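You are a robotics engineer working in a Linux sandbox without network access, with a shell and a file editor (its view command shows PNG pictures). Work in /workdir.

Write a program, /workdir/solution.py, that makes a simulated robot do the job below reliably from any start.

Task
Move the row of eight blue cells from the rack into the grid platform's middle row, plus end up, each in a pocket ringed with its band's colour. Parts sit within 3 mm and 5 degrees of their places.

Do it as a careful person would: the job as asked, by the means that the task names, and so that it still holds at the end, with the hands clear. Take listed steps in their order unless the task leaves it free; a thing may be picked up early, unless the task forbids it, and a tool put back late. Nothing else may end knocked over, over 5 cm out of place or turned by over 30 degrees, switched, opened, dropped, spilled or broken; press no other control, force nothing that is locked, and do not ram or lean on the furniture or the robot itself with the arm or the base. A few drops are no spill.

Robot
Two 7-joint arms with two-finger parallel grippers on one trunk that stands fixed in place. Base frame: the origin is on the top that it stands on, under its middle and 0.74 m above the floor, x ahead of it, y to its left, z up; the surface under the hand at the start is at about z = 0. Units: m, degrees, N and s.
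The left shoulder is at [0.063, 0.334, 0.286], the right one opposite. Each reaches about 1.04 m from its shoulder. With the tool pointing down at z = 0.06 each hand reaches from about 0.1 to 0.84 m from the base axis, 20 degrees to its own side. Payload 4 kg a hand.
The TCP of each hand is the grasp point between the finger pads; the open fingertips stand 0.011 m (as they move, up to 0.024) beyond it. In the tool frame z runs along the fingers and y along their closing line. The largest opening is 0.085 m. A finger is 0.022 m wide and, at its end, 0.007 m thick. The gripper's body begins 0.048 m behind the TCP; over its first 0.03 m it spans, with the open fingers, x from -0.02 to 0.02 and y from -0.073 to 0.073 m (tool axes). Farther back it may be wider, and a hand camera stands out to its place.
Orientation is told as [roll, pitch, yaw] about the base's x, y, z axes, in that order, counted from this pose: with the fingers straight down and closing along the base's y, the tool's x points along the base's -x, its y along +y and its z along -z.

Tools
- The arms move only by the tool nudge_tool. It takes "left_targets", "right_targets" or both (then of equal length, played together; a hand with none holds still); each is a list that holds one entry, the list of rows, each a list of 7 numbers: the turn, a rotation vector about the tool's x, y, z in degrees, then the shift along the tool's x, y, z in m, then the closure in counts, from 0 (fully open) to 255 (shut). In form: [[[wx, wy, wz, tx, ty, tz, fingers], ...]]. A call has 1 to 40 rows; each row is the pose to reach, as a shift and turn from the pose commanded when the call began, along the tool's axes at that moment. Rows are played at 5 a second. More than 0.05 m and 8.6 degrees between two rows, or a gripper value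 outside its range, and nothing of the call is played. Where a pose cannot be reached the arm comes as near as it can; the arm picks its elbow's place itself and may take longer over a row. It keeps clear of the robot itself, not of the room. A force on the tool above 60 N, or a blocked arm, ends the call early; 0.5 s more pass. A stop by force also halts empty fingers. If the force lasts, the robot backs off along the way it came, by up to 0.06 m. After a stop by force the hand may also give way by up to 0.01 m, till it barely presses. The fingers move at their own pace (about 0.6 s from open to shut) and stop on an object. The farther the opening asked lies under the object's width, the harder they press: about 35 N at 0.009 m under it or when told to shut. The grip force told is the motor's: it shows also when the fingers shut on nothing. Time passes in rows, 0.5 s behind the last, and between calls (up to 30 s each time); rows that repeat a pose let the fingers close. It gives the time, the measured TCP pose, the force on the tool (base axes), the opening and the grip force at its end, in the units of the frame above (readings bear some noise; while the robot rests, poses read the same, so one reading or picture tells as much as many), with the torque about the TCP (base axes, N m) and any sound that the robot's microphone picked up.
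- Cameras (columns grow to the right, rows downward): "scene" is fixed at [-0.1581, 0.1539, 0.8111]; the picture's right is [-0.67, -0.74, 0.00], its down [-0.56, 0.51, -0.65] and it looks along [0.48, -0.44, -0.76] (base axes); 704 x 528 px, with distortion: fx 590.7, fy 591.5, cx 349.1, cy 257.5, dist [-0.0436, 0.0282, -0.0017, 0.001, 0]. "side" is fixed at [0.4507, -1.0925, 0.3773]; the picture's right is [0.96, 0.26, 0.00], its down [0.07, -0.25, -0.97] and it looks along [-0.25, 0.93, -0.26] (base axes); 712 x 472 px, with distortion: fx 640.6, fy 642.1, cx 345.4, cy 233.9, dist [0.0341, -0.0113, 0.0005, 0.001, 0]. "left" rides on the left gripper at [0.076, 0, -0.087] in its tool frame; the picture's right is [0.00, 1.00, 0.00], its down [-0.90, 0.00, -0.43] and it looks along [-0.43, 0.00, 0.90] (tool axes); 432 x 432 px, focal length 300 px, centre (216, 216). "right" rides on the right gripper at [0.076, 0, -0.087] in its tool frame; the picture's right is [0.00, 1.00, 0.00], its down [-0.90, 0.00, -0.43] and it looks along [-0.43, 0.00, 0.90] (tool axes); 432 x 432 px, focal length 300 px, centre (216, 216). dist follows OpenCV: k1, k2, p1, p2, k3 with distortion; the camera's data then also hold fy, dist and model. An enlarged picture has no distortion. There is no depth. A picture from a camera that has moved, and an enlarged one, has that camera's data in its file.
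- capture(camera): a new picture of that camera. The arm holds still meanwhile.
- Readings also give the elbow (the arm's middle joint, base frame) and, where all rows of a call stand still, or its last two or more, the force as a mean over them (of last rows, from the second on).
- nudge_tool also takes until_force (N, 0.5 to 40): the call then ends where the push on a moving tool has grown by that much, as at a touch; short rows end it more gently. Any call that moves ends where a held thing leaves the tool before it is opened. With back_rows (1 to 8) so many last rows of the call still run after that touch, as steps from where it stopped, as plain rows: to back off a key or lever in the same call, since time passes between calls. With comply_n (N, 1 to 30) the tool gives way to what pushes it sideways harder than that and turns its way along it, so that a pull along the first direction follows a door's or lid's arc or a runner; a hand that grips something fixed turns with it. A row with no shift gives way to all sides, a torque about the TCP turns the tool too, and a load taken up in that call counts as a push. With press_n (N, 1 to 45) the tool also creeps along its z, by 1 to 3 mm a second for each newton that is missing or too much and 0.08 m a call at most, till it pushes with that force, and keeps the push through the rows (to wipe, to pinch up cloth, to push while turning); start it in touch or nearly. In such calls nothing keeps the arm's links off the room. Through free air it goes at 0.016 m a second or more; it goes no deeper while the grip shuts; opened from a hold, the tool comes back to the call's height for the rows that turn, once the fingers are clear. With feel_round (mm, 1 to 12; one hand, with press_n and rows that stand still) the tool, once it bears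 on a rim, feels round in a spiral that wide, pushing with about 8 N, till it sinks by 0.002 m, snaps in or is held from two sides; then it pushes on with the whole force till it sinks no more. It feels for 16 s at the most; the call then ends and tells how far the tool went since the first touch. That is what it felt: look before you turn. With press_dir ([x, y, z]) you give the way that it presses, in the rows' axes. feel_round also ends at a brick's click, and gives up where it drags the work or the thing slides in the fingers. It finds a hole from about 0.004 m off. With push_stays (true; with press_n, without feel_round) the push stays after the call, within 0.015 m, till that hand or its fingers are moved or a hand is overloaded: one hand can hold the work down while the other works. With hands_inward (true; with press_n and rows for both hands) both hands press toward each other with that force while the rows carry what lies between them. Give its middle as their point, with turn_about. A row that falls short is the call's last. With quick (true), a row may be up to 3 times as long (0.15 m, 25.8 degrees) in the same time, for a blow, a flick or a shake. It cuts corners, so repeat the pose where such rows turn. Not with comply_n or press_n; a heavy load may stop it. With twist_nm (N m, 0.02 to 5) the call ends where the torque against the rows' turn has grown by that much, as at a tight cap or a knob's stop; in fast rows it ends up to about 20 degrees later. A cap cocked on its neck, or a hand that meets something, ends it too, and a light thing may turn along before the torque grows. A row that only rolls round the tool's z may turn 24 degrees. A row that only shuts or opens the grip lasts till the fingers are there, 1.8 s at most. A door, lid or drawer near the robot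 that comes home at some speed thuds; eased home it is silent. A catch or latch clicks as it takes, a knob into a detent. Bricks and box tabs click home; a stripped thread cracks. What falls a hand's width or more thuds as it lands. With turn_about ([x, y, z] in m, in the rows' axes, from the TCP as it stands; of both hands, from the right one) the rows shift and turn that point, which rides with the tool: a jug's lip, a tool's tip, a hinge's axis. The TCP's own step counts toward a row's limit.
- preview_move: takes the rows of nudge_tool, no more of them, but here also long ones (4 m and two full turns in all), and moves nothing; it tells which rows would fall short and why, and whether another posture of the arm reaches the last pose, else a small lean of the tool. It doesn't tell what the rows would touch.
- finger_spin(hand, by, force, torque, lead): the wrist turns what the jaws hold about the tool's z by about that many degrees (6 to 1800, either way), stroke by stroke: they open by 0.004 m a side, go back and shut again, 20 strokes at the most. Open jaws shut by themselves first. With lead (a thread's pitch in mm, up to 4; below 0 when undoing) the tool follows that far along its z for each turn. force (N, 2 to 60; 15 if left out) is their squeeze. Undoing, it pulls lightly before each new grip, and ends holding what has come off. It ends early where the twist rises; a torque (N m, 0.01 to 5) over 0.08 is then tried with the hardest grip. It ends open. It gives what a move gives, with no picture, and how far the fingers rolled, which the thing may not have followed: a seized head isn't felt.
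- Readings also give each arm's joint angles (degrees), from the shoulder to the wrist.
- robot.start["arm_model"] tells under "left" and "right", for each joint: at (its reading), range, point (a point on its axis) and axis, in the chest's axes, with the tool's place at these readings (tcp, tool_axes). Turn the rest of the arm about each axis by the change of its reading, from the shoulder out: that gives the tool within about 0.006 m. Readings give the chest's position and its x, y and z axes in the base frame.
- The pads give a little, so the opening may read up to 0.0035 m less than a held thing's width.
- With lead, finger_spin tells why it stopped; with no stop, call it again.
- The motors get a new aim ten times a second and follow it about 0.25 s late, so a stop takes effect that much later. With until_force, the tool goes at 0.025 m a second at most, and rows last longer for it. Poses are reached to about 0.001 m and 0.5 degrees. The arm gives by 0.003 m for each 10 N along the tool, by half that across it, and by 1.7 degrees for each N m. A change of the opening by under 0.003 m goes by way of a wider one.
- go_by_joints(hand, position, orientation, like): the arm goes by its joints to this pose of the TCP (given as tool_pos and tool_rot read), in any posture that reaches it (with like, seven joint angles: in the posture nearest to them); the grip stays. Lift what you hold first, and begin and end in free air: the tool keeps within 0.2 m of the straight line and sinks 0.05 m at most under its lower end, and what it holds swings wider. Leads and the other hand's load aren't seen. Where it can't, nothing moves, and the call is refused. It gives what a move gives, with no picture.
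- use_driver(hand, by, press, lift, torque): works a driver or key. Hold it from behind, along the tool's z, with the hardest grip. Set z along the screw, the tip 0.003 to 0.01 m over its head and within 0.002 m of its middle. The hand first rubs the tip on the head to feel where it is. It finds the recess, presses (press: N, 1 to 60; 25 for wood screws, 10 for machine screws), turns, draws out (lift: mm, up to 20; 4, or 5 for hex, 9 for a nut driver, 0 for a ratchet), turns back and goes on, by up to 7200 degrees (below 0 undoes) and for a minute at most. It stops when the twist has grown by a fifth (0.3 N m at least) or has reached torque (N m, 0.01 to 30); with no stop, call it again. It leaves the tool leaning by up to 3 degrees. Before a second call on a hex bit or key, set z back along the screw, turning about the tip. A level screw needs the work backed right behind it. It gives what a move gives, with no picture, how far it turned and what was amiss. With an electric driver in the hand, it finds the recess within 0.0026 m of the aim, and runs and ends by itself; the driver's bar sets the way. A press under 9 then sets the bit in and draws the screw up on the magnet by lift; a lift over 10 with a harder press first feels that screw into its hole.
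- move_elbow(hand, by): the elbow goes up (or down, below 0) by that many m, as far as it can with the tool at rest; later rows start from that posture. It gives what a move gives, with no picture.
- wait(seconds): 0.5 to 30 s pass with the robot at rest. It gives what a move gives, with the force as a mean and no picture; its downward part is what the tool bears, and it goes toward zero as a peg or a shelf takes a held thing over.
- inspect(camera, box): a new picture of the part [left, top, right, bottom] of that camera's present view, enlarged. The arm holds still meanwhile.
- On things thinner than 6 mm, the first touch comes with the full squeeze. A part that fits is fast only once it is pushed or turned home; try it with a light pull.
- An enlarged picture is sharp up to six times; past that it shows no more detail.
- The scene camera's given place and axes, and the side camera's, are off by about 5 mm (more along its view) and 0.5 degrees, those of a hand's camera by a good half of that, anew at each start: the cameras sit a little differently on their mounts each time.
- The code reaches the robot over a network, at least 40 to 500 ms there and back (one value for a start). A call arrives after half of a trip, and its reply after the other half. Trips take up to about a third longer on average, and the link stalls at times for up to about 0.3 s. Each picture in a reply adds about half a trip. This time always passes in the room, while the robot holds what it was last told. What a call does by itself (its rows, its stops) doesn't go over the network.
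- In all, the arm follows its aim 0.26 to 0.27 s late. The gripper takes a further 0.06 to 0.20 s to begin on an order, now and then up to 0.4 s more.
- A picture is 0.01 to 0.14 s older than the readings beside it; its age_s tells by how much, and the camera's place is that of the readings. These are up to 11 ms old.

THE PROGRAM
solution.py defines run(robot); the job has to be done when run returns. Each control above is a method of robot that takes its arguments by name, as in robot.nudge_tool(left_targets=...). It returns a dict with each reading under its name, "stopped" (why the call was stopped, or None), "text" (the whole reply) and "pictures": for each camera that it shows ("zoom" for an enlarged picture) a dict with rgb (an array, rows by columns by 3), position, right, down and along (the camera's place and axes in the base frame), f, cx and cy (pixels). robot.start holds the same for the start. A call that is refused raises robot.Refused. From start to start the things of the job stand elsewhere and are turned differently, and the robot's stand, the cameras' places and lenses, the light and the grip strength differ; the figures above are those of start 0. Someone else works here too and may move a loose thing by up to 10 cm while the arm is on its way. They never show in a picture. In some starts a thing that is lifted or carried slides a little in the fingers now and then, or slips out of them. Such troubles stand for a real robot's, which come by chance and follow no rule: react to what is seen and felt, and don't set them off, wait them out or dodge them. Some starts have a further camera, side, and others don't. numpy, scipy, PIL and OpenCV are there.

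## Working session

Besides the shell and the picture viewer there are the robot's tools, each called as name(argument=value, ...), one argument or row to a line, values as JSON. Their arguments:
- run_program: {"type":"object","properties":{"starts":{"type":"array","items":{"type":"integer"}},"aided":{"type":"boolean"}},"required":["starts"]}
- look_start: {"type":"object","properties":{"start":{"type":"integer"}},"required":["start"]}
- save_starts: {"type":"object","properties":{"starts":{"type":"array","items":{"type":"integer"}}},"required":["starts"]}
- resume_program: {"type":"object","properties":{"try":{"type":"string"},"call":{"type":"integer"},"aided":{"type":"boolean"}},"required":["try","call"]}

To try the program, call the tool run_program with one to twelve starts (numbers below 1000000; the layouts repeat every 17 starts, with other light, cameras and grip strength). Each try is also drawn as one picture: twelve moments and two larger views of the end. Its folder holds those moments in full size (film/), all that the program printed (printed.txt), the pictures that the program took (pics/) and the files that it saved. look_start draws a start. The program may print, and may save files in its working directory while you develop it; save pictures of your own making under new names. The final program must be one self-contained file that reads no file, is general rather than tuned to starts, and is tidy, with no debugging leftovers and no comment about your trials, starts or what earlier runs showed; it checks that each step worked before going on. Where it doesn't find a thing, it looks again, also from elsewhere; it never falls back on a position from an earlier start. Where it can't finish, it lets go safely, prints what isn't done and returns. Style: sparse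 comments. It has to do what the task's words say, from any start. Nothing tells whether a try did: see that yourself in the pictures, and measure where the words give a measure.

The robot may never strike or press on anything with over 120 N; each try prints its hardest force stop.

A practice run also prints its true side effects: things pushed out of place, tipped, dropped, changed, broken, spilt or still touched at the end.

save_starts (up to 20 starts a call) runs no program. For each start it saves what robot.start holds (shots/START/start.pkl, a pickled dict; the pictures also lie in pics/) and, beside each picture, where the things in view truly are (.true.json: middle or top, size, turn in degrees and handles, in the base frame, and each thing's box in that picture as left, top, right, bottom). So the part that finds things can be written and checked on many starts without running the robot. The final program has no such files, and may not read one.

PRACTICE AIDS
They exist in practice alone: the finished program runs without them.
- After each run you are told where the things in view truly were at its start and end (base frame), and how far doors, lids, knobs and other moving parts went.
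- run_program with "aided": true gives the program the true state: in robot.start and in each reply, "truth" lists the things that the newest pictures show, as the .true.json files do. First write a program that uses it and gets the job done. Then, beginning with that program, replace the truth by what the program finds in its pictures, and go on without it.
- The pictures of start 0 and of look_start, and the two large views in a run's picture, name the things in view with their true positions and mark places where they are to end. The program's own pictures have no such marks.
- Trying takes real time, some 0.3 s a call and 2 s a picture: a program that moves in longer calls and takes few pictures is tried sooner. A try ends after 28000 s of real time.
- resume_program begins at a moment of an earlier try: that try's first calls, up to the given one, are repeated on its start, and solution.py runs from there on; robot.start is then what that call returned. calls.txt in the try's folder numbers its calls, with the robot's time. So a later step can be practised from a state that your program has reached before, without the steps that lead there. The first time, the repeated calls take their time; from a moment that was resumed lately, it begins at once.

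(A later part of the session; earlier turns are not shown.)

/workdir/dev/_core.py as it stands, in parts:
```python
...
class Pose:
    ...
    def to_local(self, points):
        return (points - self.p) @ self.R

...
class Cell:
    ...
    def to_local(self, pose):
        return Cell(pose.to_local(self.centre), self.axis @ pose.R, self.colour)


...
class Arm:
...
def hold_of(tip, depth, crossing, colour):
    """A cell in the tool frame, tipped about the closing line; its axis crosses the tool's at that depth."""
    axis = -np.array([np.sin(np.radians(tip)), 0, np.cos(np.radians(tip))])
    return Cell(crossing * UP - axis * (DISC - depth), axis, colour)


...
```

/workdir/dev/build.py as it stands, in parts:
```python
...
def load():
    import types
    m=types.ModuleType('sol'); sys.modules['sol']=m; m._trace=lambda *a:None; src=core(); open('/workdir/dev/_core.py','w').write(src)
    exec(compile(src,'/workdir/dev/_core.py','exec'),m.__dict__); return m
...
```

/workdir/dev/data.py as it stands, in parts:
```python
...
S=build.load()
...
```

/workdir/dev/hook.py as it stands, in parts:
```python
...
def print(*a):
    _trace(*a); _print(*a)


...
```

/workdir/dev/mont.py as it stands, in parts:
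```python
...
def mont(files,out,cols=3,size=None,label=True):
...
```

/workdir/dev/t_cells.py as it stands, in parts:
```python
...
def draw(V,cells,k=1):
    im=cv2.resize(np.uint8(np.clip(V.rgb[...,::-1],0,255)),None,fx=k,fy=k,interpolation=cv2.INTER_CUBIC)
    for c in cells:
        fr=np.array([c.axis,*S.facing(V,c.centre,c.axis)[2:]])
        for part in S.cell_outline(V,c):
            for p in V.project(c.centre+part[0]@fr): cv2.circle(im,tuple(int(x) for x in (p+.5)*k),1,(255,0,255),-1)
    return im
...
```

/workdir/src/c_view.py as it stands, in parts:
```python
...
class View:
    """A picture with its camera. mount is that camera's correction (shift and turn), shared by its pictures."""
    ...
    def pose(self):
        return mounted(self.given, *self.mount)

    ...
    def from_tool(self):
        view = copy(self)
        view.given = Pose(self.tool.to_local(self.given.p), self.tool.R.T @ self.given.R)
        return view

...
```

```bash
cd /workdir/runs/009_start2 && wc -l ../../src/*.py trace.txt && head -90 trace.txt | cut -c1-260
```

```text
   163 ../../src/a_base.py
   132 ../../src/b_arm.py
   223 ../../src/c_view.py
   213 ../../src/d_cells.py
   317 ../../src/e_plan.py
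   401 ../../src/f_job.py
   922 trace.txt
  2371 total
   #1 wait r  {'seconds': 0.5} t 2.1 [0.5168, -0.5104, 0.2915] [6.1, 30.2, 47.3, 77.0, -21.9, 82.0, -139.8] 0.0848 [0.9, -0.7, 0.6] 
   #2 nudge l 12  t 6.1 [0.4559, 0.2869, 0.4207] [-20.0, 14.8, -36.3, 71.4, 8.6, 96.5, 130.8] 0.0851 [0.6, 0.2, 0.7] 
   #3 wait r  {'seconds': 0.5} t 7.3 [0.5168, -0.5104, 0.2915] [6.1, 30.2, 47.3, 77.1, -21.9, 82.0, -139.8] 0.0848 [-0.4, 0.3, 0.6] 
   #4 go_by r   t 18.1 [0.4444, -0.0541, 0.2998] [40.9, 23.0, 8.1, 78.8, -3.2, 78.4, 57.1] 0.0848 [0.2, 0.4, 0.5] 
   #5 wait r  {'seconds': 0.5} t 19.3 [0.4444, -0.0542, 0.2998] [40.8, 23.0, 8.1, 78.8, -3.2, 78.4, 57.1] 0.0848 [-0.5, 0.0, 0.1] 
   #6 capture {'camera': 'right'} 
   #7 preview_move  {'every row is in reach': ''}
   #8 nudge r 12  t 23.0 [0.5028, -0.1038, 0.3] [42.6, 27.4, 26.3, 73.9, -12.0, 81.4, -6.9] 0.0848 [0.2, 0.3, 0.0] 
   #9 wait r  {'seconds': 0.5} t 24.2 [0.5025, -0.1035, 0.3004] [42.6, 27.3, 26.3, 74.0, -12.0, 81.4, -6.9] 0.0848 [0.4, -0.8, 0.5] 
   #10 capture {'camera': 'right'} 
   #11 preview_move  {'every row is in reach': ''}
   #12 nudge r 10  t 27.5 [0.2316, -0.1255, 0.2992] [66.8, -5.1, 15.7, 112.7, 1.4, 72.0, -31.6] 0.0848 [0.2, 0.2, 1.0] 
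   #13 wait r  {'seconds': 0.5} t 28.7 [0.232, -0.1253, 0.2991] [66.8, -5.0, 15.7, 112.7, 1.3, 72.1, -31.5] 0.0848 [-0.2, 0.5, -0.4] 
   #14 capture {'camera': 'right'} 
   #15 preview_move  {'every row is in reach': ''}
   #16 nudge r 15  t 32.9 [0.1522, -0.0604, 0.3005] [77.0, -1.8, 5.6, 109.7, 0.5, 72.5, 48.8] 0.0848 [0.4, 0.5, -0.6] 
   #17 wait r  {'seconds': 0.5} t 34.1 [0.1523, -0.0604, 0.3006] [77.0, -1.9, 5.7, 109.7, 0.5, 72.5, 48.7] 0.0848 [-0.4, -0.2, -0.8] 
   #18 capture {'camera': 'right'} 
survey 4 563 [298.9  24.6   0. ] [-2.4 -0.2 -0.5 -4.4  2.4 -1.9] ['red', 'red', 'yellow', 'yellow', 'green', 'green', 'white', 'white']
      cell_at red [144.7  24.9  45. ] [-0.     0.001  1.   ] moved [-0.3  0.4 -2. ] 0.21 -0.08
      cell_at red [188.5  25.1  44.5] [-0.01   0.009  1.   ] moved [-0.4  0.5 -2.5] 0.20 -0.17
      cell_at yellow [232.8  24.6  48.3] [ 0.    -0.006  1.   ] moved [-0.1  0.   1.3] 0.21 -0.03
      cell_at yellow [276.4  24.7  51.7] [-0.001  0.009  1.   ] moved [-0.5  0.1  4.7] 0.28 -0.20
      cell_at green [320.2  24.6  50. ] [-0.008 -0.007  1.   ] moved [-0.7 -0.   3. ] 0.24 -0.07
      cell_at green [364.8  24.6  45.6] [ 0.006 -0.014  1.   ] moved [-0.1  0.  -1.4] 0.20 -0.02
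      cell_at white [408.7  24.8  49.1] [-0.005 -0.006  1.   ] moved [-0.2  0.2  2.1] 0.20 0.00
      cell_at white [452.   24.8  48.2] [-0.026  0.002  1.   ] moved [-0.9  0.1  1.2] 0.23 0.00
rack [  -0. -154.    0.] [('yellow', None, [307.0, -81.0, 43.0], 28), ('green', None, [188.0, -229.0, 35.0], 0), ('green', None, [258.0, -229.0, 35.0], 0), ('red', None, [326.0, -225.0, 35.0], 0), ('red', None, [388.0, -193.0, 35.0], 0), ('yellow', None, [502.
   #19 preview_move  {'every row is in reach': ''}
   #20 nudge r 15  t 47.6 [0.3265, -0.2253, 0.1225] [50.1, 23.5, 37.8, 123.2, -17.0, 49.0, 21.2] 0.0566 [-0.4, 1.3, 0.5] 
take red [ 326. -225.   35.] cost 0.3 True [-0.17 -0.   -0.98] 0.056
   #21 wait r  {'seconds': 0.5} t 48.9 [0.3265, -0.2249, 0.1227] [50.2, 23.4, 37.7, 123.2, -17.0, 49.0, 21.2] 0.0566 [-0.3, 0.8, 0.0] 
   #22 capture {'camera': 'right'} 
      cell_at red [ 326.6 -225.2   34.9] [0.    0.002 1.   ] moved [ 0.2  0.2 -0.1] 0.85 0.78
      stray 0
   #23 nudge r 2  t 50.4 [0.3279, -0.2248, 0.124] [49.8, 23.9, 37.6, 122.3, -17.0, 50.2, 21.4] 0.056 [-0.2, 0.5, -0.2] 
   #24 nudge r 3 {'until_force': 7} t 54.1 [0.3285, -0.2252, 0.0557] [43.9, 33.1, 30.7, 126.1, -24.8, 37.8, 27.8] 0.056 [-0.6, 0.0, -0.2] 
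   #25 nudge r 1  t 55.9 [0.3285, -0.2252, 0.0558] [43.9, 33.1, 30.6, 126.1, -24.9, 37.8, 27.9] 0.032 [0.7, -0.9, -0.5] 
   #26 nudge r 4  t 57.4 [0.3271, -0.2249, 0.1698] [53.8, 17.6, 40.4, 119.2, -11.4, 57.5, 15.6] 0.032 [0.1, 0.5, -1.4] 
   #27 preview_move  {'every row is in reach': ''}
   #28 nudge r 11  t 60.7 [0.1465, 0.0246, 0.1672] [91.7, 23.5, 30.0, 109.2, -21.7, 59.6, -30.1] 0.032 [-0.1, -0.1, -0.7] 
   #29 wait r  {'seconds': 0.5} t 61.9 [0.1469, 0.0244, 0.1673] [91.7, 23.5, 30.1, 109.2, -21.6, 59.6, -30.1] 0.032 [-0.2, 0.1, -1.4] 
   #30 capture {'camera': 'right'} 
      cell_at red [ 2.  -1.2 21.1] [-0.178 -0.007 -0.984] moved [-0.  -1.2  0.3] 0.70 0.88
      platform 70 [-0.72  0.96  0.  ]
      stray 0
   aim 0 [ -0.55   0.49 -99.24] 0.18
   #31 nudge r 2  t 63.7 [0.1458, 0.0247, 0.1702] [91.9, 23.2, 30.1, 109.0, -21.4, 60.0, -30.5] 0.032 [0.1, -0.2, -0.5] 
   #32 nudge r 3 {'until_force': 7} t 67.7 [0.1466, 0.0231, 0.0936] [87.6, 31.1, 25.4, 114.4, -27.6, 47.9, -23.8] 0.032 [-0.1, 0.5, -2.3] 
   #33 wait r  {'seconds': 0.5} t 68.8 [0.1466, 0.0233, 0.0938] [87.7, 31.1, 25.5, 114.4, -27.6, 47.9, -23.8] 0.032 [-0.3, -0.3, -2.1] 
   #34 inspect {'camera': 'right'} {'1.88 times; it has an f, cx and cy of its own': ''}
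      cell_at red [ 1.2 -1.4 21.5] [-0.154 -0.005 -0.988] moved [-0.7 -1.4 -1.5] 0.72 0.87
      platform 29 [-1.4   0.98  0.  ]
   aim 0 [ -0.58   1.54 -25.37] 1.33
   #35 nudge r 2 {'until_force': 7} t 70.5 [0.1456, 0.0253, 0.0942] [88.8, 30.7, 25.7, 114.9, -27.2, 46.7, -24.8] 0.032 [-0.7, 0.0, -1.4] 
   #36 wait r  {'seconds': 0.5} t 71.7 [0.1457, 0.0252, 0.0941] [88.8, 30.7, 25.7, 114.9, -27.2, 46.8, -24.8] 0.032 [-0.5, 0.0, -1.4] 
   #37 inspect {'camera': 'right'} {'1.88 times; it has an f, cx and cy of its own': ''}
      cell_at red [ 1.7 -1.5 20.8] [-0.166 -0.005 -0.986] moved [ 0.5 -1.5 -0.7] 0.57 0.88
      platform 29 [-1.15  0.99  0.  ]
   aim 0 [  0.32  -0.56 -26.33] 0.48
   #38 nudge r 2 {'until_force': 7} t 73.5 [0.1463, 0.0248, 0.0929] [87.8, 31.0, 25.3, 114.7, -27.7, 47.1, -23.8] 0.032 [-0.2, -0.3, -0.5] 
   #39 wait r  {'seconds': 0.5} t 74.7 [0.1463, 0.0248, 0.0929] [87.8, 31.0, 25.3, 114.7, -27.7, 47.1, -23.8] 0.032 [-0.7, 1.0, -2.1] 
   #40 inspect {'camera': 'right'} {'1.88 times; it has an f, cx and cy of its own': ''}
      cell_at red [ 1.2 -1.4 21.4] [-0.151 -0.005 -0.988] moved [ 1.5 -1.4 -3.4] 0.70 0.87
      platform 30 [-1.16  1.15  0.  ]
   aim 0 [ -0.09   0.16 -24.55] 1.01
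   #41 nudge r 1 {'until_force': 12} t 77.1 [0.1456, 0.0251, 0.0696] [87.9, 33.6, 24.1, 116.1, -29.1, 42.6, -23.2] 0.032 [-0.9, -0.7, -2.3] 
   in [-0.6  0.1  1.3] [-0.9, -0.7, -2.3]
   #42 nudge r 1  t 78.2 [0.146, 0.0256, 0.0697] [87.8, 33.6, 24.0, 116.0, -29.1, 42.7, -23.1] 0.0442 [0.6, -0.1, 0.4] 
   #43 nudge r 3  t 79.5 [0.1462, 0.0269, 0.1252] [91.7, 27.3, 28.9, 113.1, -24.4, 51.4, -27.8] 0.0442 [0.0, 0.2, -0.5] 
   #44 wait r  {'seconds': 0.5} t 80.7 [0.1458, 0.0274, 0.1257] [91.8, 27.3, 28.9, 112.9, -24.4, 51.5, -27.9] 0.0442 [0.5, -0.1, 0.0] 
   #45 capture {'camera': 'right'} 
      cell_at red [144.9  25.7  46.3] [-0.005  0.025  1.   ] moved [-0.   1.2 -0.7] 0.72 0.82
   #46 preview_move  {'every row is in reach': ''}
   #47 nudge r 12  t 85.4 [0.3872, -0.1933, 0.1249] [44.2, 24.4, 18.6, 116.4, 2.3, 43.9, 68.7] 0.0559 [0.4, 0.0, 0.3] 
take red [ 388. -193.   35.] cost 0.4 True [-0.17 -0.   -0.98] 0.056
   #48 wait r  {'seconds': 0.5} t 86.6 [0.3871, -0.193, 0.1248] [44.3, 24.4, 18.7, 116.4, 2.3, 43.9, 68.5] 0.0559 [0.6, -0.3, -0.6] 
   #49 capture {'camera': 'right'} 
      cell_at red [ 387.8 -193.8   34.8] [-0.002 -0.003  1.   ] moved [-0.4 -1.  -0.2] 0.71 0.71
      stray 0
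   #50 nudge r 2  t 88.0 [0.3881, -0.1936, 0.1227] [44.7, 24.6, 18.8, 116.8, 2.9, 43.2, 68.3] 0.0559 [0.5, -0.1, -0.8] 
   #51 nudge r 3 {'until_force': 7} t 91.7 [0.3869, -0.1937, 0.0542] [43.0, 33.5, 17.3, 120.3, -0.2, 31.1, 69.4] 0.0559 [0.8, -0.1, 0.0] 
   #52 nudge r 1  t 92.8 [0.3869, -0.1935, 0.0543] [43.1, 33.5, 17.3, 120.3, -0.2, 31.1, 69.4] 0.032 [0.7, 1.5, 0.0] 
   #53 nudge r 4  t 94.3 [0.3874, -0.1935, 0.1701] [46.4, 19.5, 20.6, 113.0, 3.4, 52.2, 68.6] 0.032 [-0.2, -0.5, -1.1] 
   #54 preview_move  {'every row is in reach': ''}
   #55 nudge r 12  t 97.8 [0.1879, 0.0254, 0.1646] [83.9, 25.3, 27.3, 106.3, -20.3, 60.7, -26.7] 0.032 [0.2, -0.2, -1.6] 
   #56 wait r  {'seconds': 0.5} t 99.0 [0.1881, 0.0255, 0.165] [83.9, 25.3, 27.3, 106.3, -20.3, 60.6, -26.8] 0.032 [0.2, -0.3, -1.4] 
   #57 capture {'camera': 'right'} 
      cell_at red [ 1.8 -1.2 19.7] [-0.167 -0.011 -0.986] moved [-1.1 -1.2  0.6] 0.63 0.83
      platform 79 [-0.66  1.09 -0.  ]
```

```bash
cd /workdir/runs/009_start2 && cat > /workdir/dev/brief.sh <<'EOF'
#!/bin/bash
# high-level lines of a trace, with the calls that were stopped
grep -v -E "^   #[0-9]+ (wait|capture|inspect)|every row is in reach" $1/trace.txt | awk '!/^   #/ || /stopped|short|reach|REFUSED|leant|sound|slid|left the/' | awk '/^survey/{skip=8;print;next} skip>0 && /cell_at/{skip--; s=s" "$(NF-1)"/"$NF; if(skip==0){print "   seats"s; s=""}; next} {print}'
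EOF
chmod +x /workdir/dev/brief.sh; /workdir/dev/brief.sh . | grep -E "^(take|Look|survey|rack|   in|   #|   seats|aside)" | cut -c1-330
```

```text
survey 4 563 [298.9  24.6   0. ] [-2.4 -0.2 -0.5 -4.4  2.4 -1.9] ['red', 'red', 'yellow', 'yellow', 'green', 'green', 'white', 'white']
   seats 0.21/-0.08 0.20/-0.17 0.21/-0.03 0.28/-0.20 0.24/-0.07 0.20/-0.02 0.20/0.00 0.23/0.00
rack [  -0. -154.    0.] [('yellow', None, [307.0, -81.0, 43.0], 28), ('green', None, [188.0, -229.0, 35.0], 0), ('green', None, [258.0, -229.0, 35.0], 0), ('red', None, [326.0, -225.0, 35.0], 0), ('red', None, [388.0, -193.0, 35.0], 0), ('yellow', None, [502.0, -190.0, 35.0], 0), ('white', None, [390.0, -81.0, 43.0], 26), ('whi
take red [ 326. -225.   35.] cost 0.3 True [-0.17 -0.   -0.98] 0.056
   in [-0.6  0.1  1.3] [-0.9, -0.7, -2.3]
take red [ 388. -193.   35.] cost 0.4 True [-0.17 -0.   -0.98] 0.056
   in [1.  0.5 1.1] [3.3, 0.9, -0.7]
take yellow [307. -81.  43.] cost 1.4 True [-0.5  -0.   -0.87] 0.056
   #80 nudge r 4  t 133.4 [0.306, -0.0885, 0.1812] [56.9, 15.3, 14.4, 114.9, -3.2, 51.8, 48.3] 0.0001 [-0.1, 0.8, 0.5] {'stopped': 'stopped in row 4 (right hand): the held thing left the tool; the commanded pose is now the measured one', 'stopped in row 4 (right hand)': 'the held thing left the tool; the commanded pose is now th
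Looking again: a move was stopped or fell short
survey 4 518 [298.6  24.7  -0. ] [-2.4 -0.2 -0.5 -4.4  2.4 -1.9] ['red', 'red', 'yellow', 'yellow', 'green', 'green', 'white', 'white']
   seats 0.74/0.48 0.73/0.53 0.23/-0.18 0.21/-0.06 0.18/-0.03 0.21/-0.02 0.22/0.00 0.20/0.00
rack [  -0. -156.    0.] [('red', 0, [145.0, 25.0, 47.0], 0), ('red', 1, [189.0, 25.0, 47.0], 0), ('green', None, [188.0, -229.0, 35.0], 0), ('green', None, [257.0, -229.0, 35.0], 0), ('yellow', None, [501.0, -191.0, 35.0], 0), ('yellow', None, [312.0, -81.0, 43.0], 20), ('white', None, [390.0, -81.0, 43.0], 27), ('white', None,
take yellow [ 501. -191.   35.] cost 0.1 True [-0. -0. -1.] 0.056
   in [-0.  -0.5  0.9] [0.0, 0.6, -1.1]
take yellow [312. -81.  43.] cost 1.4 True [-0.6 -0.  -0.8] 0.056
   in [ 1.2 -0.4  2.2] [0.4, 1.8, 5.2]
take green [ 188. -229.   35.] cost 0.8 True [-0.5  -0.   -0.87] 0.056
   in [ 0.3 -0.3  0.7] [1.0, -1.8, -1.3]
take green [ 257. -229.   35.] cost 0.5 True [-0.34 -0.   -0.94] 0.056
   #196 nudge r 4  t 305.9 [0.2587, -0.2299, 0.1675] [59.9, 20.2, 53.4, 124.1, -19.5, 65.8, 6.4] 0.0002 [0.8, -0.2, 0.8] {'stopped': 'stopped in row 4 (right hand): the held thing left the tool; the commanded pose is now the measured one', 'stopped in row 4 (right hand)': 'the held thing left the tool; the commanded pose is now 
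Looking again: a move was stopped or fell short
survey 4 357 [298.7  24.6  -0. ] [-2.4 -0.2 -0.5 -4.4  2.4 -1.9] ['red', 'red', 'yellow', 'yellow', 'green', 'green', 'white', 'white']
   seats 0.75/0.50 0.81/0.21 0.82/0.42 0.80/0.65 0.73/0.74 0.20/-0.10 0.21/0.00 0.20/0.00
   #229 preview_move  {'right hand would fall short': 'row 24, 25, 26 (row 24: joint 6, 7 at its end (1 is at the shoulder); short by 0.001 m and 84.0 degrees; another posture of the arm reaches the last pose)'}
   #230 preview_move  {'right hand would fall short': 'row 24, 25, 26, 27, 28, 29 (row 24: joint 6, 7 at its end (1 is at the shoulder); short by 0.001 m and 81.0 degrees; another posture of the arm reaches the last pose)'}
   #231 preview_move  {'right hand would fall short': 'row 27, 28, 29 (row 27: joint 6, 7 at its end (1 is at the shoulder); short by 0.002 m and 83.0 degrees; another posture of the arm reaches the last pose)'}
   #232 preview_move  {'right hand would fall short': 'row 25, 26, 27, 28 (row 25: joint 6, 7 at its end (1 is at the shoulder); short by 0.001 m and 80.0 degrees; another posture of the arm reaches the last pose)'}
   #233 preview_move  {'right hand would fall short': 'row 25, 26, 27, 28, 29, 30, 31 (row 25: joint 6, 7 at its end (1 is at the shoulder); short by 0.002 m and 78.0 degrees; another posture of the arm reaches the last pose)'}
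   #234 preview_move  {'right hand would fall short': 'row 28, 29, 30, 31 (row 28: joint 6, 7 at its end (1 is at the shoulder); short by 0.002 m and 79.0 degrees; another posture of the arm reaches the last pose)'}
   #235 preview_move  {'right hand would fall short': 'row 24, 25, 26, 27, 28, 29 (row 24: joint 6, 7 at its end (1 is at the shoulder); short by 0.001 m and 85.0 degrees; another posture of the arm reaches the last pose)'}
   #236 preview_move  {'right hand would fall short': 'row 24, 25, 26, 27, 28, 29, 30, 31, 32 (row 24: joint 6, 7 at its end (1 is at the shoulder); short by 0.001 m and 84.0 degrees; another posture of the arm reaches the last pose)'}
   #237 preview_move  {'right hand would fall short': 'row 27, 28, 29, 30, 31, 32 (row 27: joint 6, 7 at its end (1 is at the shoulder); short by 0.001 m and 84.0 degrees; another posture of the arm reaches the last pose)'}
rack [  -0. -154.    0.] [('red', 0, [145.0, 24.0, 47.0], 0), ('yellow', 2, [233.0, 25.0, 47.0], 0), ('yellow', 3, [277.0, 25.0, 47.0], 0), ('green', 4, [321.0, 25.0, 47.0], 0), ('green', None, [264.0, -218.0, 35.0], 0), ('white', None, [390.0, -82.0, 43.0], 27), ('white', None, [217.0, -60.0, 46.0], 0), ('red', 1, [189.0, 27.0,
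take green [ 264. -218.   35.] cost 0.5 True [-0.34 -0.   -0.94] 0.056
   in [ 2.2 -0.5  1.3] [3.6, 2.0, -1.5]
take white [390. -82.  43.] cost 1.4 True [-0.5  -0.   -0.87] 0.056
   in [-4.1  0.4  3.6] [-3.6, 0.2, 2.5]
Looking again: the cell isn't seen in its pocket
survey 4 280 [298.6  24.6  -0. ] [-2.4 -0.2 -0.5 -4.4  2.4 -1.9] ['red', 'red', 'yellow', 'yellow', 'green', 'green', 'white', 'white']
   seats 0.74/0.51 0.73/0.35 0.83/0.48 0.83/0.66 0.67/0.65 0.73/0.64 0.25/0.13 0.19/-0.04
   #345 preview_move  {'right hand would fall short': 'row 24, 25, 26 (row 24: joint 6, 7 at its end (1 is at the shoulder); short by 0.001 m and 84.0 degrees; another posture of the arm reaches the last pose)'}
   #346 preview_move  {'right hand would fall short': 'row 24, 25, 26, 27, 28, 29 (row 24: joint 6, 7 at its end (1 is at the shoulder); short by 0.001 m and 81.0 degrees; another posture of the arm reaches the last pose)'}
   #347 preview_move  {'right hand would fall short': 'row 27, 28, 29 (row 27: joint 6, 7 at its end (1 is at the shoulder); short by 0.002 m and 83.0 degrees; another posture of the arm reaches the last pose)'}
   #348 preview_move  {'right hand would fall short': 'row 25, 26, 27, 28 (row 25: joint 6, 7 at its end (1 is at the shoulder); short by 0.002 m and 80.0 degrees; another posture of the arm reaches the last pose)'}
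   #349 preview_move  {'right hand would fall short': 'row 25, 26, 27, 28, 29, 30, 31 (row 25: joint 6, 7 at its end (1 is at the shoulder); short by 0.002 m and 78.0 degrees; another posture of the arm reaches the last pose)'}
   #350 preview_move  {'right hand would fall short': 'row 28, 29, 30, 31 (row 28: joint 6, 7 at its end (1 is at the shoulder); short by 0.001 m and 79.0 degrees; another posture of the arm reaches the last pose)'}
   #351 preview_move  {'right hand would fall short': 'row 24, 25, 26, 27, 28, 29 (row 24: joint 6, 7 at its end (1 is at the shoulder); short by 0.001 m and 85.0 degrees; another posture of the arm reaches the last pose)'}
   #352 preview_move  {'right hand would fall short': 'row 24, 25, 26, 27, 28, 29, 30, 31, 32 (row 24: joint 6, 7 at its end (1 is at the shoulder); short by 0.001 m and 84.0 degrees; another posture of the arm reaches the last pose)'}
   #353 preview_move  {'right hand would fall short': 'row 27, 28, 29, 30, 31, 32 (row 27: joint 6, 7 at its end (1 is at the shoulder); short by 0.001 m and 84.0 degrees; another posture of the arm reaches the last pose)'}
rack [  -0. -154.    0.] [('red', 0, [145.0, 25.0, 47.0], 0), ('yellow', 2, [233.0, 25.0, 47.0], 0), ('yellow', 3, [277.0, 25.0, 47.0], 0), ('green', 4, [321.0, 25.0, 47.0], 0), ('green', 5, [365.0, 25.0, 47.0], 0), ('white', None, [217.0, -60.0, 46.0], 0), ('white', None, [414.0, 23.0, 57.0], 10), ('red', None, [198.0, 14.0, 51
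take white [217. -60.  46.] cost 0.5 True [-0.17 -0.   -0.98] 0.056
Looking again: the cell isn't seen in the fingers
survey 4 290 [298.6  24.7  -0. ] [-2.4 -0.2 -0.5 -4.4  2.4 -1.9] ['red', 'red', 'yellow', 'yellow', 'green', 'green', 'white', 'white']
   seats 0.74/0.48 0.79/0.37 0.83/0.48 0.82/0.63 0.72/0.59 0.75/0.64 0.26/0.31 0.18/-0.05
rack [  -0. -152.    0.] [('red', 0, [145.0, 25.0, 47.0], 0), ('yellow', 2, [233.0, 25.0, 47.0], 0), ('yellow', 3, [277.0, 25.0, 47.0], 0), ('green', 4, [321.0, 25.0, 47.0], 0), ('green', 5, [365.0, 25.0, 47.0], 0), ('red', 1, [188.0, 25.0, 47.0], 0), ('white', None, [414.0, 23.0, 57.0], 10)]
   in [-0.   0.2  6.8] [-1.0, -1.3, 9.5]
Looking again: a move was stopped or fell short
survey 4 285 [298.5  24.7  -0. ] [-2.4 -0.2 -0.5 -4.4  2.4 -1.9] ['red', 'red', 'yellow', 'yellow', 'green', 'green', 'white', 'white']
   seats 0.78/0.51 0.75/0.30 0.79/0.50 0.78/0.63 0.71/0.65 0.71/0.64 0.25/0.20 0.16/-0.05
   #449 preview_move  {'right hand would fall short': 'row 24, 25, 26 (row 24: joint 6, 7 at its end (1 is at the shoulder); short by 0.001 m and 84.0 degrees; another posture of the arm reaches the last pose)'}
   #450 preview_move  {'right hand would fall short': 'row 24, 25, 26, 27, 28, 29 (row 24: joint 6, 7 at its end (1 is at the shoulder); short by 0.001 m and 81.0 degrees; another posture of the arm reaches the last pose)'}
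   #451 preview_move  {'right hand would fall short': 'row 27, 28, 29 (row 27: joint 6, 7 at its end (1 is at the shoulder); short by 0.002 m and 83.0 degrees; another posture of the arm reaches the last pose)'}
   #452 preview_move  {'right hand would fall short': 'row 25, 26, 27, 28 (row 25: joint 6, 7 at its end (1 is at the shoulder); short by 0.001 m and 80.0 degrees; another posture of the arm reaches the last pose)'}
   #453 preview_move  {'right hand would fall short': 'row 25, 26, 27, 28, 29, 30, 31 (row 25: joint 6, 7 at its end (1 is at the shoulder); short by 0.002 m and 78.0 degrees; another posture of the arm reaches the last pose)'}
   #454 preview_move  {'right hand would fall short': 'row 28, 29, 30, 31 (row 28: joint 6, 7 at its end (1 is at the shoulder); short by 0.002 m and 79.0 degrees; another posture of the arm reaches the last pose)'}
   #455 preview_move  {'right hand would fall short': 'row 24, 25, 26, 27, 28, 29 (row 24: joint 6, 7 at its end (1 is at the shoulder); short by 0.001 m and 85.0 degrees; another posture of the arm reaches the last pose)'}
   #456 preview_move  {'right hand would fall short': 'row 24, 25, 26, 27, 28, 29, 30, 31, 32 (row 24: joint 6, 7 at its end (1 is at the shoulder); short by 0.001 m and 84.0 degrees; another posture of the arm reaches the last pose)'}
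   #457 preview_move  {'right hand would fall short': 'row 27, 28, 29, 30, 31, 32 (row 27: joint 6, 7 at its end (1 is at the shoulder); short by 0.001 m and 84.0 degrees; another posture of the arm reaches the last pose)'}
rack [  -0. -154.    0.] [('red', 0, [144.0, 25.0, 47.0], 0), ('yellow', 2, [232.0, 25.0, 47.0], 0), ('yellow', 3, [276.0, 25.0, 47.0], 0), ('green', 4, [320.0, 25.0, 47.0], 0), ('green', 5, [364.0, 25.0, 47.0], 0), ('white', None, [416.0, 21.0, 55.0], 169), ('red', 1, [190.0, 27.0, 50.0], 0)]
aside [ 499. -235.   35.] [-0.  0.  1.]
survey 4 268 [298.5  24.7  -0. ] [-2.4 -0.2 -0.5 -4.4  2.4 -1.9] ['red', 'red', 'yellow', 'yellow', 'green', 'green', 'white', 'white']
   seats 0.71/0.46 0.74/0.39 0.82/0.50 0.80/0.60 0.69/0.68 0.72/0.65 0.24/0.21 0.18/-0.05
   #516 preview_move  {'right hand would fall short': 'row 25, 26, 27 (row 25: joint 6, 7 at its end (1 is at the shoulder); short by 0.001 m and 83.0 degrees; another posture of the arm reaches the last pose)'}
   #517 preview_move  {'right hand would fall short': 'row 25, 26, 27, 28, 29, 30 (row 25: joint 6, 7 at its end (1 is at the shoulder); short by 0.001 m and 80.0 degrees; another posture of the arm reaches the last pose)'}
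   #518 preview_move  {'right hand would fall short': 'row 28, 29, 30 (row 28: joint 6, 7 at its end (1 is at the shoulder); short by 0.001 m and 82.0 degrees; another posture of the arm reaches the last pose)'}
   #519 preview_move  {'right hand would fall short': 'row 25, 26, 27, 28 (row 25: joint 6, 7 at its end (1 is at the shoulder); short by 0.002 m and 80.0 degrees; another posture of the arm reaches the last pose)'}
   #520 preview_move  {'right hand would fall short': 'row 25, 26, 27, 28, 29, 30, 31 (row 25: joint 6, 7 at its end (1 is at the shoulder); short by 0.002 m and 78.0 degrees; another posture of the arm reaches the last pose)'}
   #521 preview_move  {'right hand would fall short': 'row 28, 29, 30, 31 (row 28: joint 6, 7 at its end (1 is at the shoulder); short by 0.001 m and 79.0 degrees; another posture of the arm reaches the last pose)'}
   #522 preview_move  {'right hand would fall short': 'row 24, 25, 26, 27, 28, 29 (row 24: joint 6, 7 at its end (1 is at the shoulder); short by 0.001 m and 85.0 degrees; another posture of the arm reaches the last pose)'}
   #523 preview_move  {'right hand would fall short': 'row 24, 25, 26, 27, 28, 29, 30, 31, 32 (row 24: joint 6, 7 at its end (1 is at the shoulder); short by 0.001 m and 84.0 degrees; another posture of the arm reaches the last pose)'}
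   #524 preview_move  {'right hand would fall short': 'row 27, 28, 29, 30, 31, 32 (row 27: joint 6, 7 at its end (1 is at the shoulder); short by 0.002 m and 84.0 degrees; another posture of the arm reaches the last pose)'}
rack [  -0. -154.    0.] [('red', 0, [145.0, 24.0, 47.0], 0), ('yellow', 2, [233.0, 25.0, 47.0], 0), ('yellow', 3, [277.0, 25.0, 47.0], 0), ('green', 4, [321.0, 25.0, 47.0], 0), ('green', 5, [365.0, 25.0, 47.0], 0), ('white', None, [504.0, -232.0, 35.0], 0), ('white', None, [412.0, 23.0, 58.0], 15)]
take white [ 504. -232.   35.] cost 0.2 True [-0. -0. -1.] 0.056
Looking again: the cell isn't seen in the fingers
survey 4 295 [298.7  24.7  -0. ] [-2.4 -0.2 -0.5 -4.4  2.4 -1.9] ['red', 'red', 'yellow', 'yellow', 'green', 'green', 'white', 'white']
   seats 0.75/0.60 0.79/0.35 0.81/0.49 0.78/0.59 0.70/0.63 0.75/0.66 0.21/0.18 0.14/-0.05
rack [   0. -154.    0.] [('red', 0, [145.0, 25.0, 47.0], 0), ('yellow', 2, [233.0, 25.0, 47.0], 0), ('yellow', 3, [277.0, 25.0, 47.0], 0), ('green', 4, [321.0, 25.0, 47.0], 0), ('green', 5, [365.0, 25.0, 47.0], 0), ('red', 1, [188.0, 25.0, 47.0], 0), ('white', None, [413.0, 22.0, 58.0], 12)]
   in [0.8 0.5 0.5] [0.2, 0.4, -1.7]
take white [413.  22.  58.] cost 0.2 True [-0. -0. -1.] 0.056
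Looking again: the cell is no longer where it was
survey 4 252 [298.5  24.6  -0. ] [-2.4 -0.2 -0.5 -4.4  2.4 -1.9] ['red', 'red', 'yellow', 'yellow', 'green', 'green', 'white', 'white']
   seats 0.73/0.46 0.79/0.25 0.85/0.48 0.83/0.49 0.69/0.68 0.71/0.58 0.76/0.55 0.82/0.69
   #632 preview_move  {'right hand would fall short': 'row 24, 25, 26, 27, 28, 29, 30, 31, 32, 33, 34, 35 (row 24: joint 6, 7 at its end (1 is at the shoulder); short by 0.002 m and 105.0 degrees; another posture of the arm reaches the last pose)'}
   #633 preview_move  {'right hand would fall short': 'row 24, 25, 26, 27, 28, 29, 30, 31, 32, 33, 34, 35, 36, 37, 38 (row 24: joint 6, 7 at its end (1 is at the shoulder); short by 0.001 m and 93.0 degrees; another posture of the arm reaches the last pose)'}
   #634 preview_move  {'right hand would fall short': 'row 27, 28, 29, 30, 31, 32, 33, 34, 35, 36, 37, 38 (row 27: joint 6, 7 at its end (1 is at the shoulder); short by 0.002 m and 99.0 degrees; another posture of the arm reaches the last pose)'}
rack [  -0. -154.    0.] [('red', 0, [144.0, 24.0, 47.0], 0), ('yellow', 2, [232.0, 25.0, 47.0], 0), ('yellow', 3, [276.0, 25.0, 47.0], 0), ('green', 4, [320.0, 25.0, 47.0], 0), ('green', 5, [364.0, 25.0, 47.0], 0), ('white', 6, [408.0, 25.0, 47.0], 0), ('white', 7, [452.0, 25.0, 47.0], 0), ('red', None, [193.0, 19.0, 47.0], 170
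```

```bash
cd /workdir/runs/009_start2 && awk '/^take white/{p=1} /^survey/{p=0} p' trace.txt | grep -v -E "wait|preview|stray" | grep -E "cell_at|platform|aim|^take|   in|Look|capture|inspect" | cut -c1-130 | head -60; ls pics | grep png | tr '\n' ' ' | cut -c1-1500
```

```text
take white [390. -82.  43.] cost 1.4 True [-0.5  -0.   -0.87] 0.056
   #288 capture {'camera': 'right'} 
      cell_at white [388.7 -81.1  43.3] [-0.009 -0.444  0.896] moved [-1.2  0.5  0.3] 0.91 0.75
   #296 capture {'camera': 'right'} 
      cell_at white [ 3.7  0.5 40.9] [-0.594  0.002 -0.805] moved [-0.4  0.5  0.1] 0.59 0.65
      platform 61 [-0.93  0.97  0.  ]
   aim 6 [ 11.84   1.29 -93.41] 6.33
   #300 inspect {'camera': 'right'} {'1.88 times; it has an f, cx and cy of its own': ''}
      cell_at white [ 3.  -0.2 43.3] [-0.626 -0.    -0.78 ] moved [-2.7 -0.2  2.5] 0.49 0.75
      platform 43 [-1.82  1.46 -0.  ]
   aim 6 [  1.39  -0.86 -25.82] 2.23
   #303 inspect {'camera': 'right'} {'1.88 times; it has an f, cx and cy of its own': ''}
      cell_at white [ 3.7  0.3 41.4] [-0.6   -0.003 -0.8  ] moved [-1.3  0.3  0.1] 0.54 0.71
      platform 41 [-2.05  1.27  0.  ]
   aim 6 [ -3.6    1.16 -24.88] 1.84
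   #306 inspect {'camera': 'right'} {'1.88 times; it has an f, cx and cy of its own': ''}
      cell_at white [ 2.4 -0.4 43.5] [-0.626  0.    -0.78 ] moved [-1.2 -0.4  0.1] 0.57 0.73
      platform 41 [-2.21  1.31  0.  ]
   aim 6 [  3.13  -0.89 -25.13] 1.73
   in [-4.1  0.4  3.6] [-3.6, 0.2, 2.5]
   #311 capture {'camera': 'right'} 
      cell_at white [408.1  25.1  50.6] [0.033 0.001 0.999] moved [-0.6  0.4  3.6] 0.44 0.84
Looking again: the cell isn't seen in its pocket
   #317 capture {'camera': 'right'} 
   #321 capture {'camera': 'right'} 
   #325 capture {'camera': 'right'} 
   #329 capture {'camera': 'right'} 
take white [217. -60.  46.] cost 0.5 True [-0.17 -0.   -0.98] 0.056
   #369 capture {'camera': 'right'} 
      cell_at white [216.4 -59.9  46.3] [-0.011  0.003  1.   ] moved [-0.7 -0.2  0.5] 0.77 0.60
   #377 capture {'camera': 'right'} 
      cell_at white [-7.2 -0.1 44.9] [-0.465 -0.012 -0.885] moved [-3.3 -0.1  3.4] 0.49 0.69
      platform 40 [-0.02  1.08  0.  ]
   aim 7 [ 26.06   3.24 -87.6 ] 17.35
   #381 inspect {'camera': 'right'} {'1.88 times; it has an f, cx and cy of its own': ''}
      cell_at white [-9.9  0.7 45.2] [-0.378 -0.019 -0.926] moved [-0.7  0.7  0.2] 0.34 0.82
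Looking again: the cell isn't seen in the fingers
   #387 capture {'camera': 'right'} 
   #391 capture {'camera': 'right'} 
   #395 capture {'camera': 'right'} 
   #399 capture {'camera': 'right'} 
take white [ 504. -232.   35.] cost 0.2 True [-0. -0. -1.] 0.056
   #555 capture {'camera': 'right'} 
      cell_at white [ 504.7 -231.7   35.3] [-0.001  0.002  1.   ] moved [1.  0.7 0.3] 0.81 0.62
   #563 capture {'camera': 'right'} 
      cell_at white [ 1.  -0.7 20.4] [-0.001 -0.005 -1.   ] moved [ 2.2 -0.7 -5.9] 0.77 0.36
Looking again: the cell isn't seen in the fingers
   #569 capture {'camera': 'right'} 
   #573 capture {'camera': 'right'} 
   #577 capture {'camera': 'right'} 
   #581 capture {'camera': 'right'} 
take white [413.  22.  58.] cost 0.2 True [-0. -0. -1.] 0.056
   #601 capture {'camera': 'right'} 
      cell_at white [415.4  24.2  58.2] [0.066 0.021 0.998] moved [ 2.3  1.8 -0. ] 0.26 0.41
Looking again: the cell is no longer where it was
   #607 capture {'camera': 'right'} 
   #611 capture {'camera': 'right'} 
   #615 capture {'camera': 'right'} 
   #619 capture {'camera': 'right'} 
000_left.png 000_right.png 000_scene.png 000_side.png 008_right.png 013_right.png 017_right.png 022_right.png 028_right.png 038_right.png 043_zoom.png 046_zoom.png 050_zoom.png 056_right.png 061_right.png 071_right.png 076_zoom.png 079_zoom.png 083_zoom.png 089_right.png 094_right.png 106_right.png 111_right.png 115_right.png 120_right.png 125_right.png 134_right.png 139_zoom.png 142_zoom.png 145_zoom.png 151_right.png 160_right.png 169_right.png 173_zoom.png 176_zoom.png 180_zoom.png 185_right.png 194_right.png 203_right.png 207_zoom.png 211_zoom.png 216_right.png 225_right.png 236_right.png 240_right.png 243_right.png 248_right.png 252_right.png 256_right.png 261_right.png 264_right.png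 278_right.png 282_right.png 286_right.png 291_right.png 295_right.png 299_right.png 308_right.png 312_zoom.png 315_zoom.png 318_zoom.png 324_right.png 328_right.png 337_right.png 341_zoom.png 344_zoom.png 347_zoom.png 352_right.png 359_right.png 363_right.png 367_right.png 371_right.png 376_right.png 380_right.png 384_right.png 388_right.png 401_right.png 405_right.png 409_right.png 414_right.png 422_right.png 426_zoom.png 433_right.png 437_right.png 441_right.png 445_right.png 449_right.png 454_zoom.png 457_zoom.png 460_zoom.png 468_right.png 472_right.png 476_right.png 481_right.png 485_right.png 489_right.png 493_right.png 497_right.png 510_right.png 514_right.png 518_right.png 522_right.png 527_right.png 531_right.png 538_right.png 542_right.png 546_right.png 550_right.png 555_right.png 
```

```bash
cd /workdir/dev && cat > replay.py <<'EOF'
from t_cells import *
import re
def shots(run):
    """every hand picture of a job run: call number, View, truth, arm width"""
    start,log=pickle.load(open(run+'/log.pkl','rb')); rb=types.SimpleNamespace(start=start)
    arms={k:S.Arm(rb,k) for k in('left','right')}; mounts={k:np.zeros(6) for k in arms}; out={}; cam=None; grid=None
    lines=open(run+'/trace.txt').read().split('\n')
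    for l in lines:
        m=re.match(r"   #\d+ capture \{'camera': '(\w+)'",l)
        if m: cam=m[1]
        m=re.match(r"survey \d+ \d+ \[(.*?)\] \[(.*?)\]",l)
        if m and cam in mounts and not mounts[cam].any(): mounts[cam][:]=np.array(m[2].split(),float)/1e3
    for i,(n,k,r) in enumerate(log):
        if r is None: continue
        if 'left_tool_pos' in r:
            for a in arms.values(): a.reading=r
        if r.get('pictures') and k['camera'] in arms:
            c=k['camera']; out[i+1]=types.SimpleNamespace(n=i+1,zoom=n=='inspect',pic=list(r['pictures'].values())[0],mount=mounts[c],arm=S.copy(arms[c]),truth=[t for t in r.get('truth',[]) if t['name'].endswith('banded cell')])
    return out
def view(s): return S.View(s.pic,s.mount,s.arm)
def held_truth(s):
    c=[t for t in s.truth if np.linalg.norm(np.array(t['centre'])-s.arm.pose.p)<.06]
    return min(c,key=lambda t:np.linalg.norm(np.array(t['centre'])-s.arm.pose.p)) if c and .028<s.arm.width<.036 else None
EOF
python3 - <<'EOF'
from replay import *
sh=shots('/workdir/runs/009_start2'); ims=[]
for n,tip in ((296,30),(300,30),(377,10),(381,10),(563,0),(34,10)):
    s=sh[n]; V=view(s); t=held_truth(s); print(n,t, s.arm.pose.to_local(np.array(t['centre']))*1e3)
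    h=S.hold_of(tip,.017,.005,t['name'].split('-')[0]); h.centre=s.arm.pose.to_local(np.array(t['centre']))
    ims.append(draw(V.from_tool(),[h],1.2))
mont(ims,'/workdir/view/a.png',3)
EOF
```

```text
296 {'name': 'white-banded cell', 'centre': [0.409, 0.022, 0.146], 'size': [0.032, 0.032, 0.07], 'yaw': -17.0, 'tilt': 2, 'foot_top_z': [0.11, 0.182]} [ 7.9  0.4 29.5]
300 {'name': 'white-banded cell', 'centre': [0.419, 0.025, 0.08], 'size': [0.032, 0.032, 0.07], 'yaw': -17.0, 'tilt': 8, 'foot_top_z': [0.042, 0.117]} [ 8.  -0.4 29.5]
377 {'name': 'white-banded cell', 'centre': [0.452, 0.026, 0.15], 'size': [0.032, 0.032, 0.07], 'yaw': 1.0, 'tilt': 0, 'foot_top_z': [0.115, 0.186]} [ 2.2  0.5 20.9]
381 {'name': 'white-banded cell', 'centre': [0.473, 0.029, 0.09], 'size': [0.032, 0.032, 0.07], 'yaw': 1.0, 'tilt': 17, 'foot_top_z': [0.051, 0.129]} [ 1.7 -0.4 20.5]
563 {'name': 'white-banded cell', 'centre': [0.453, 0.027, 0.148], 'size': [0.032, 0.032, 0.07], 'yaw': -9.0, 'tilt': 0, 'foot_top_z': [0.112, 0.183]} [ 0.6  0.2 19.7]
34 {'name': 'red-banded cell', 'centre': [0.146, 0.023, 0.073], 'size': [0.032, 0.032, 0.07], 'yaw': -16.0, 'tilt': 0, 'foot_top_z': [0.038, 0.109]} [ 3.   0.1 20.6]
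```

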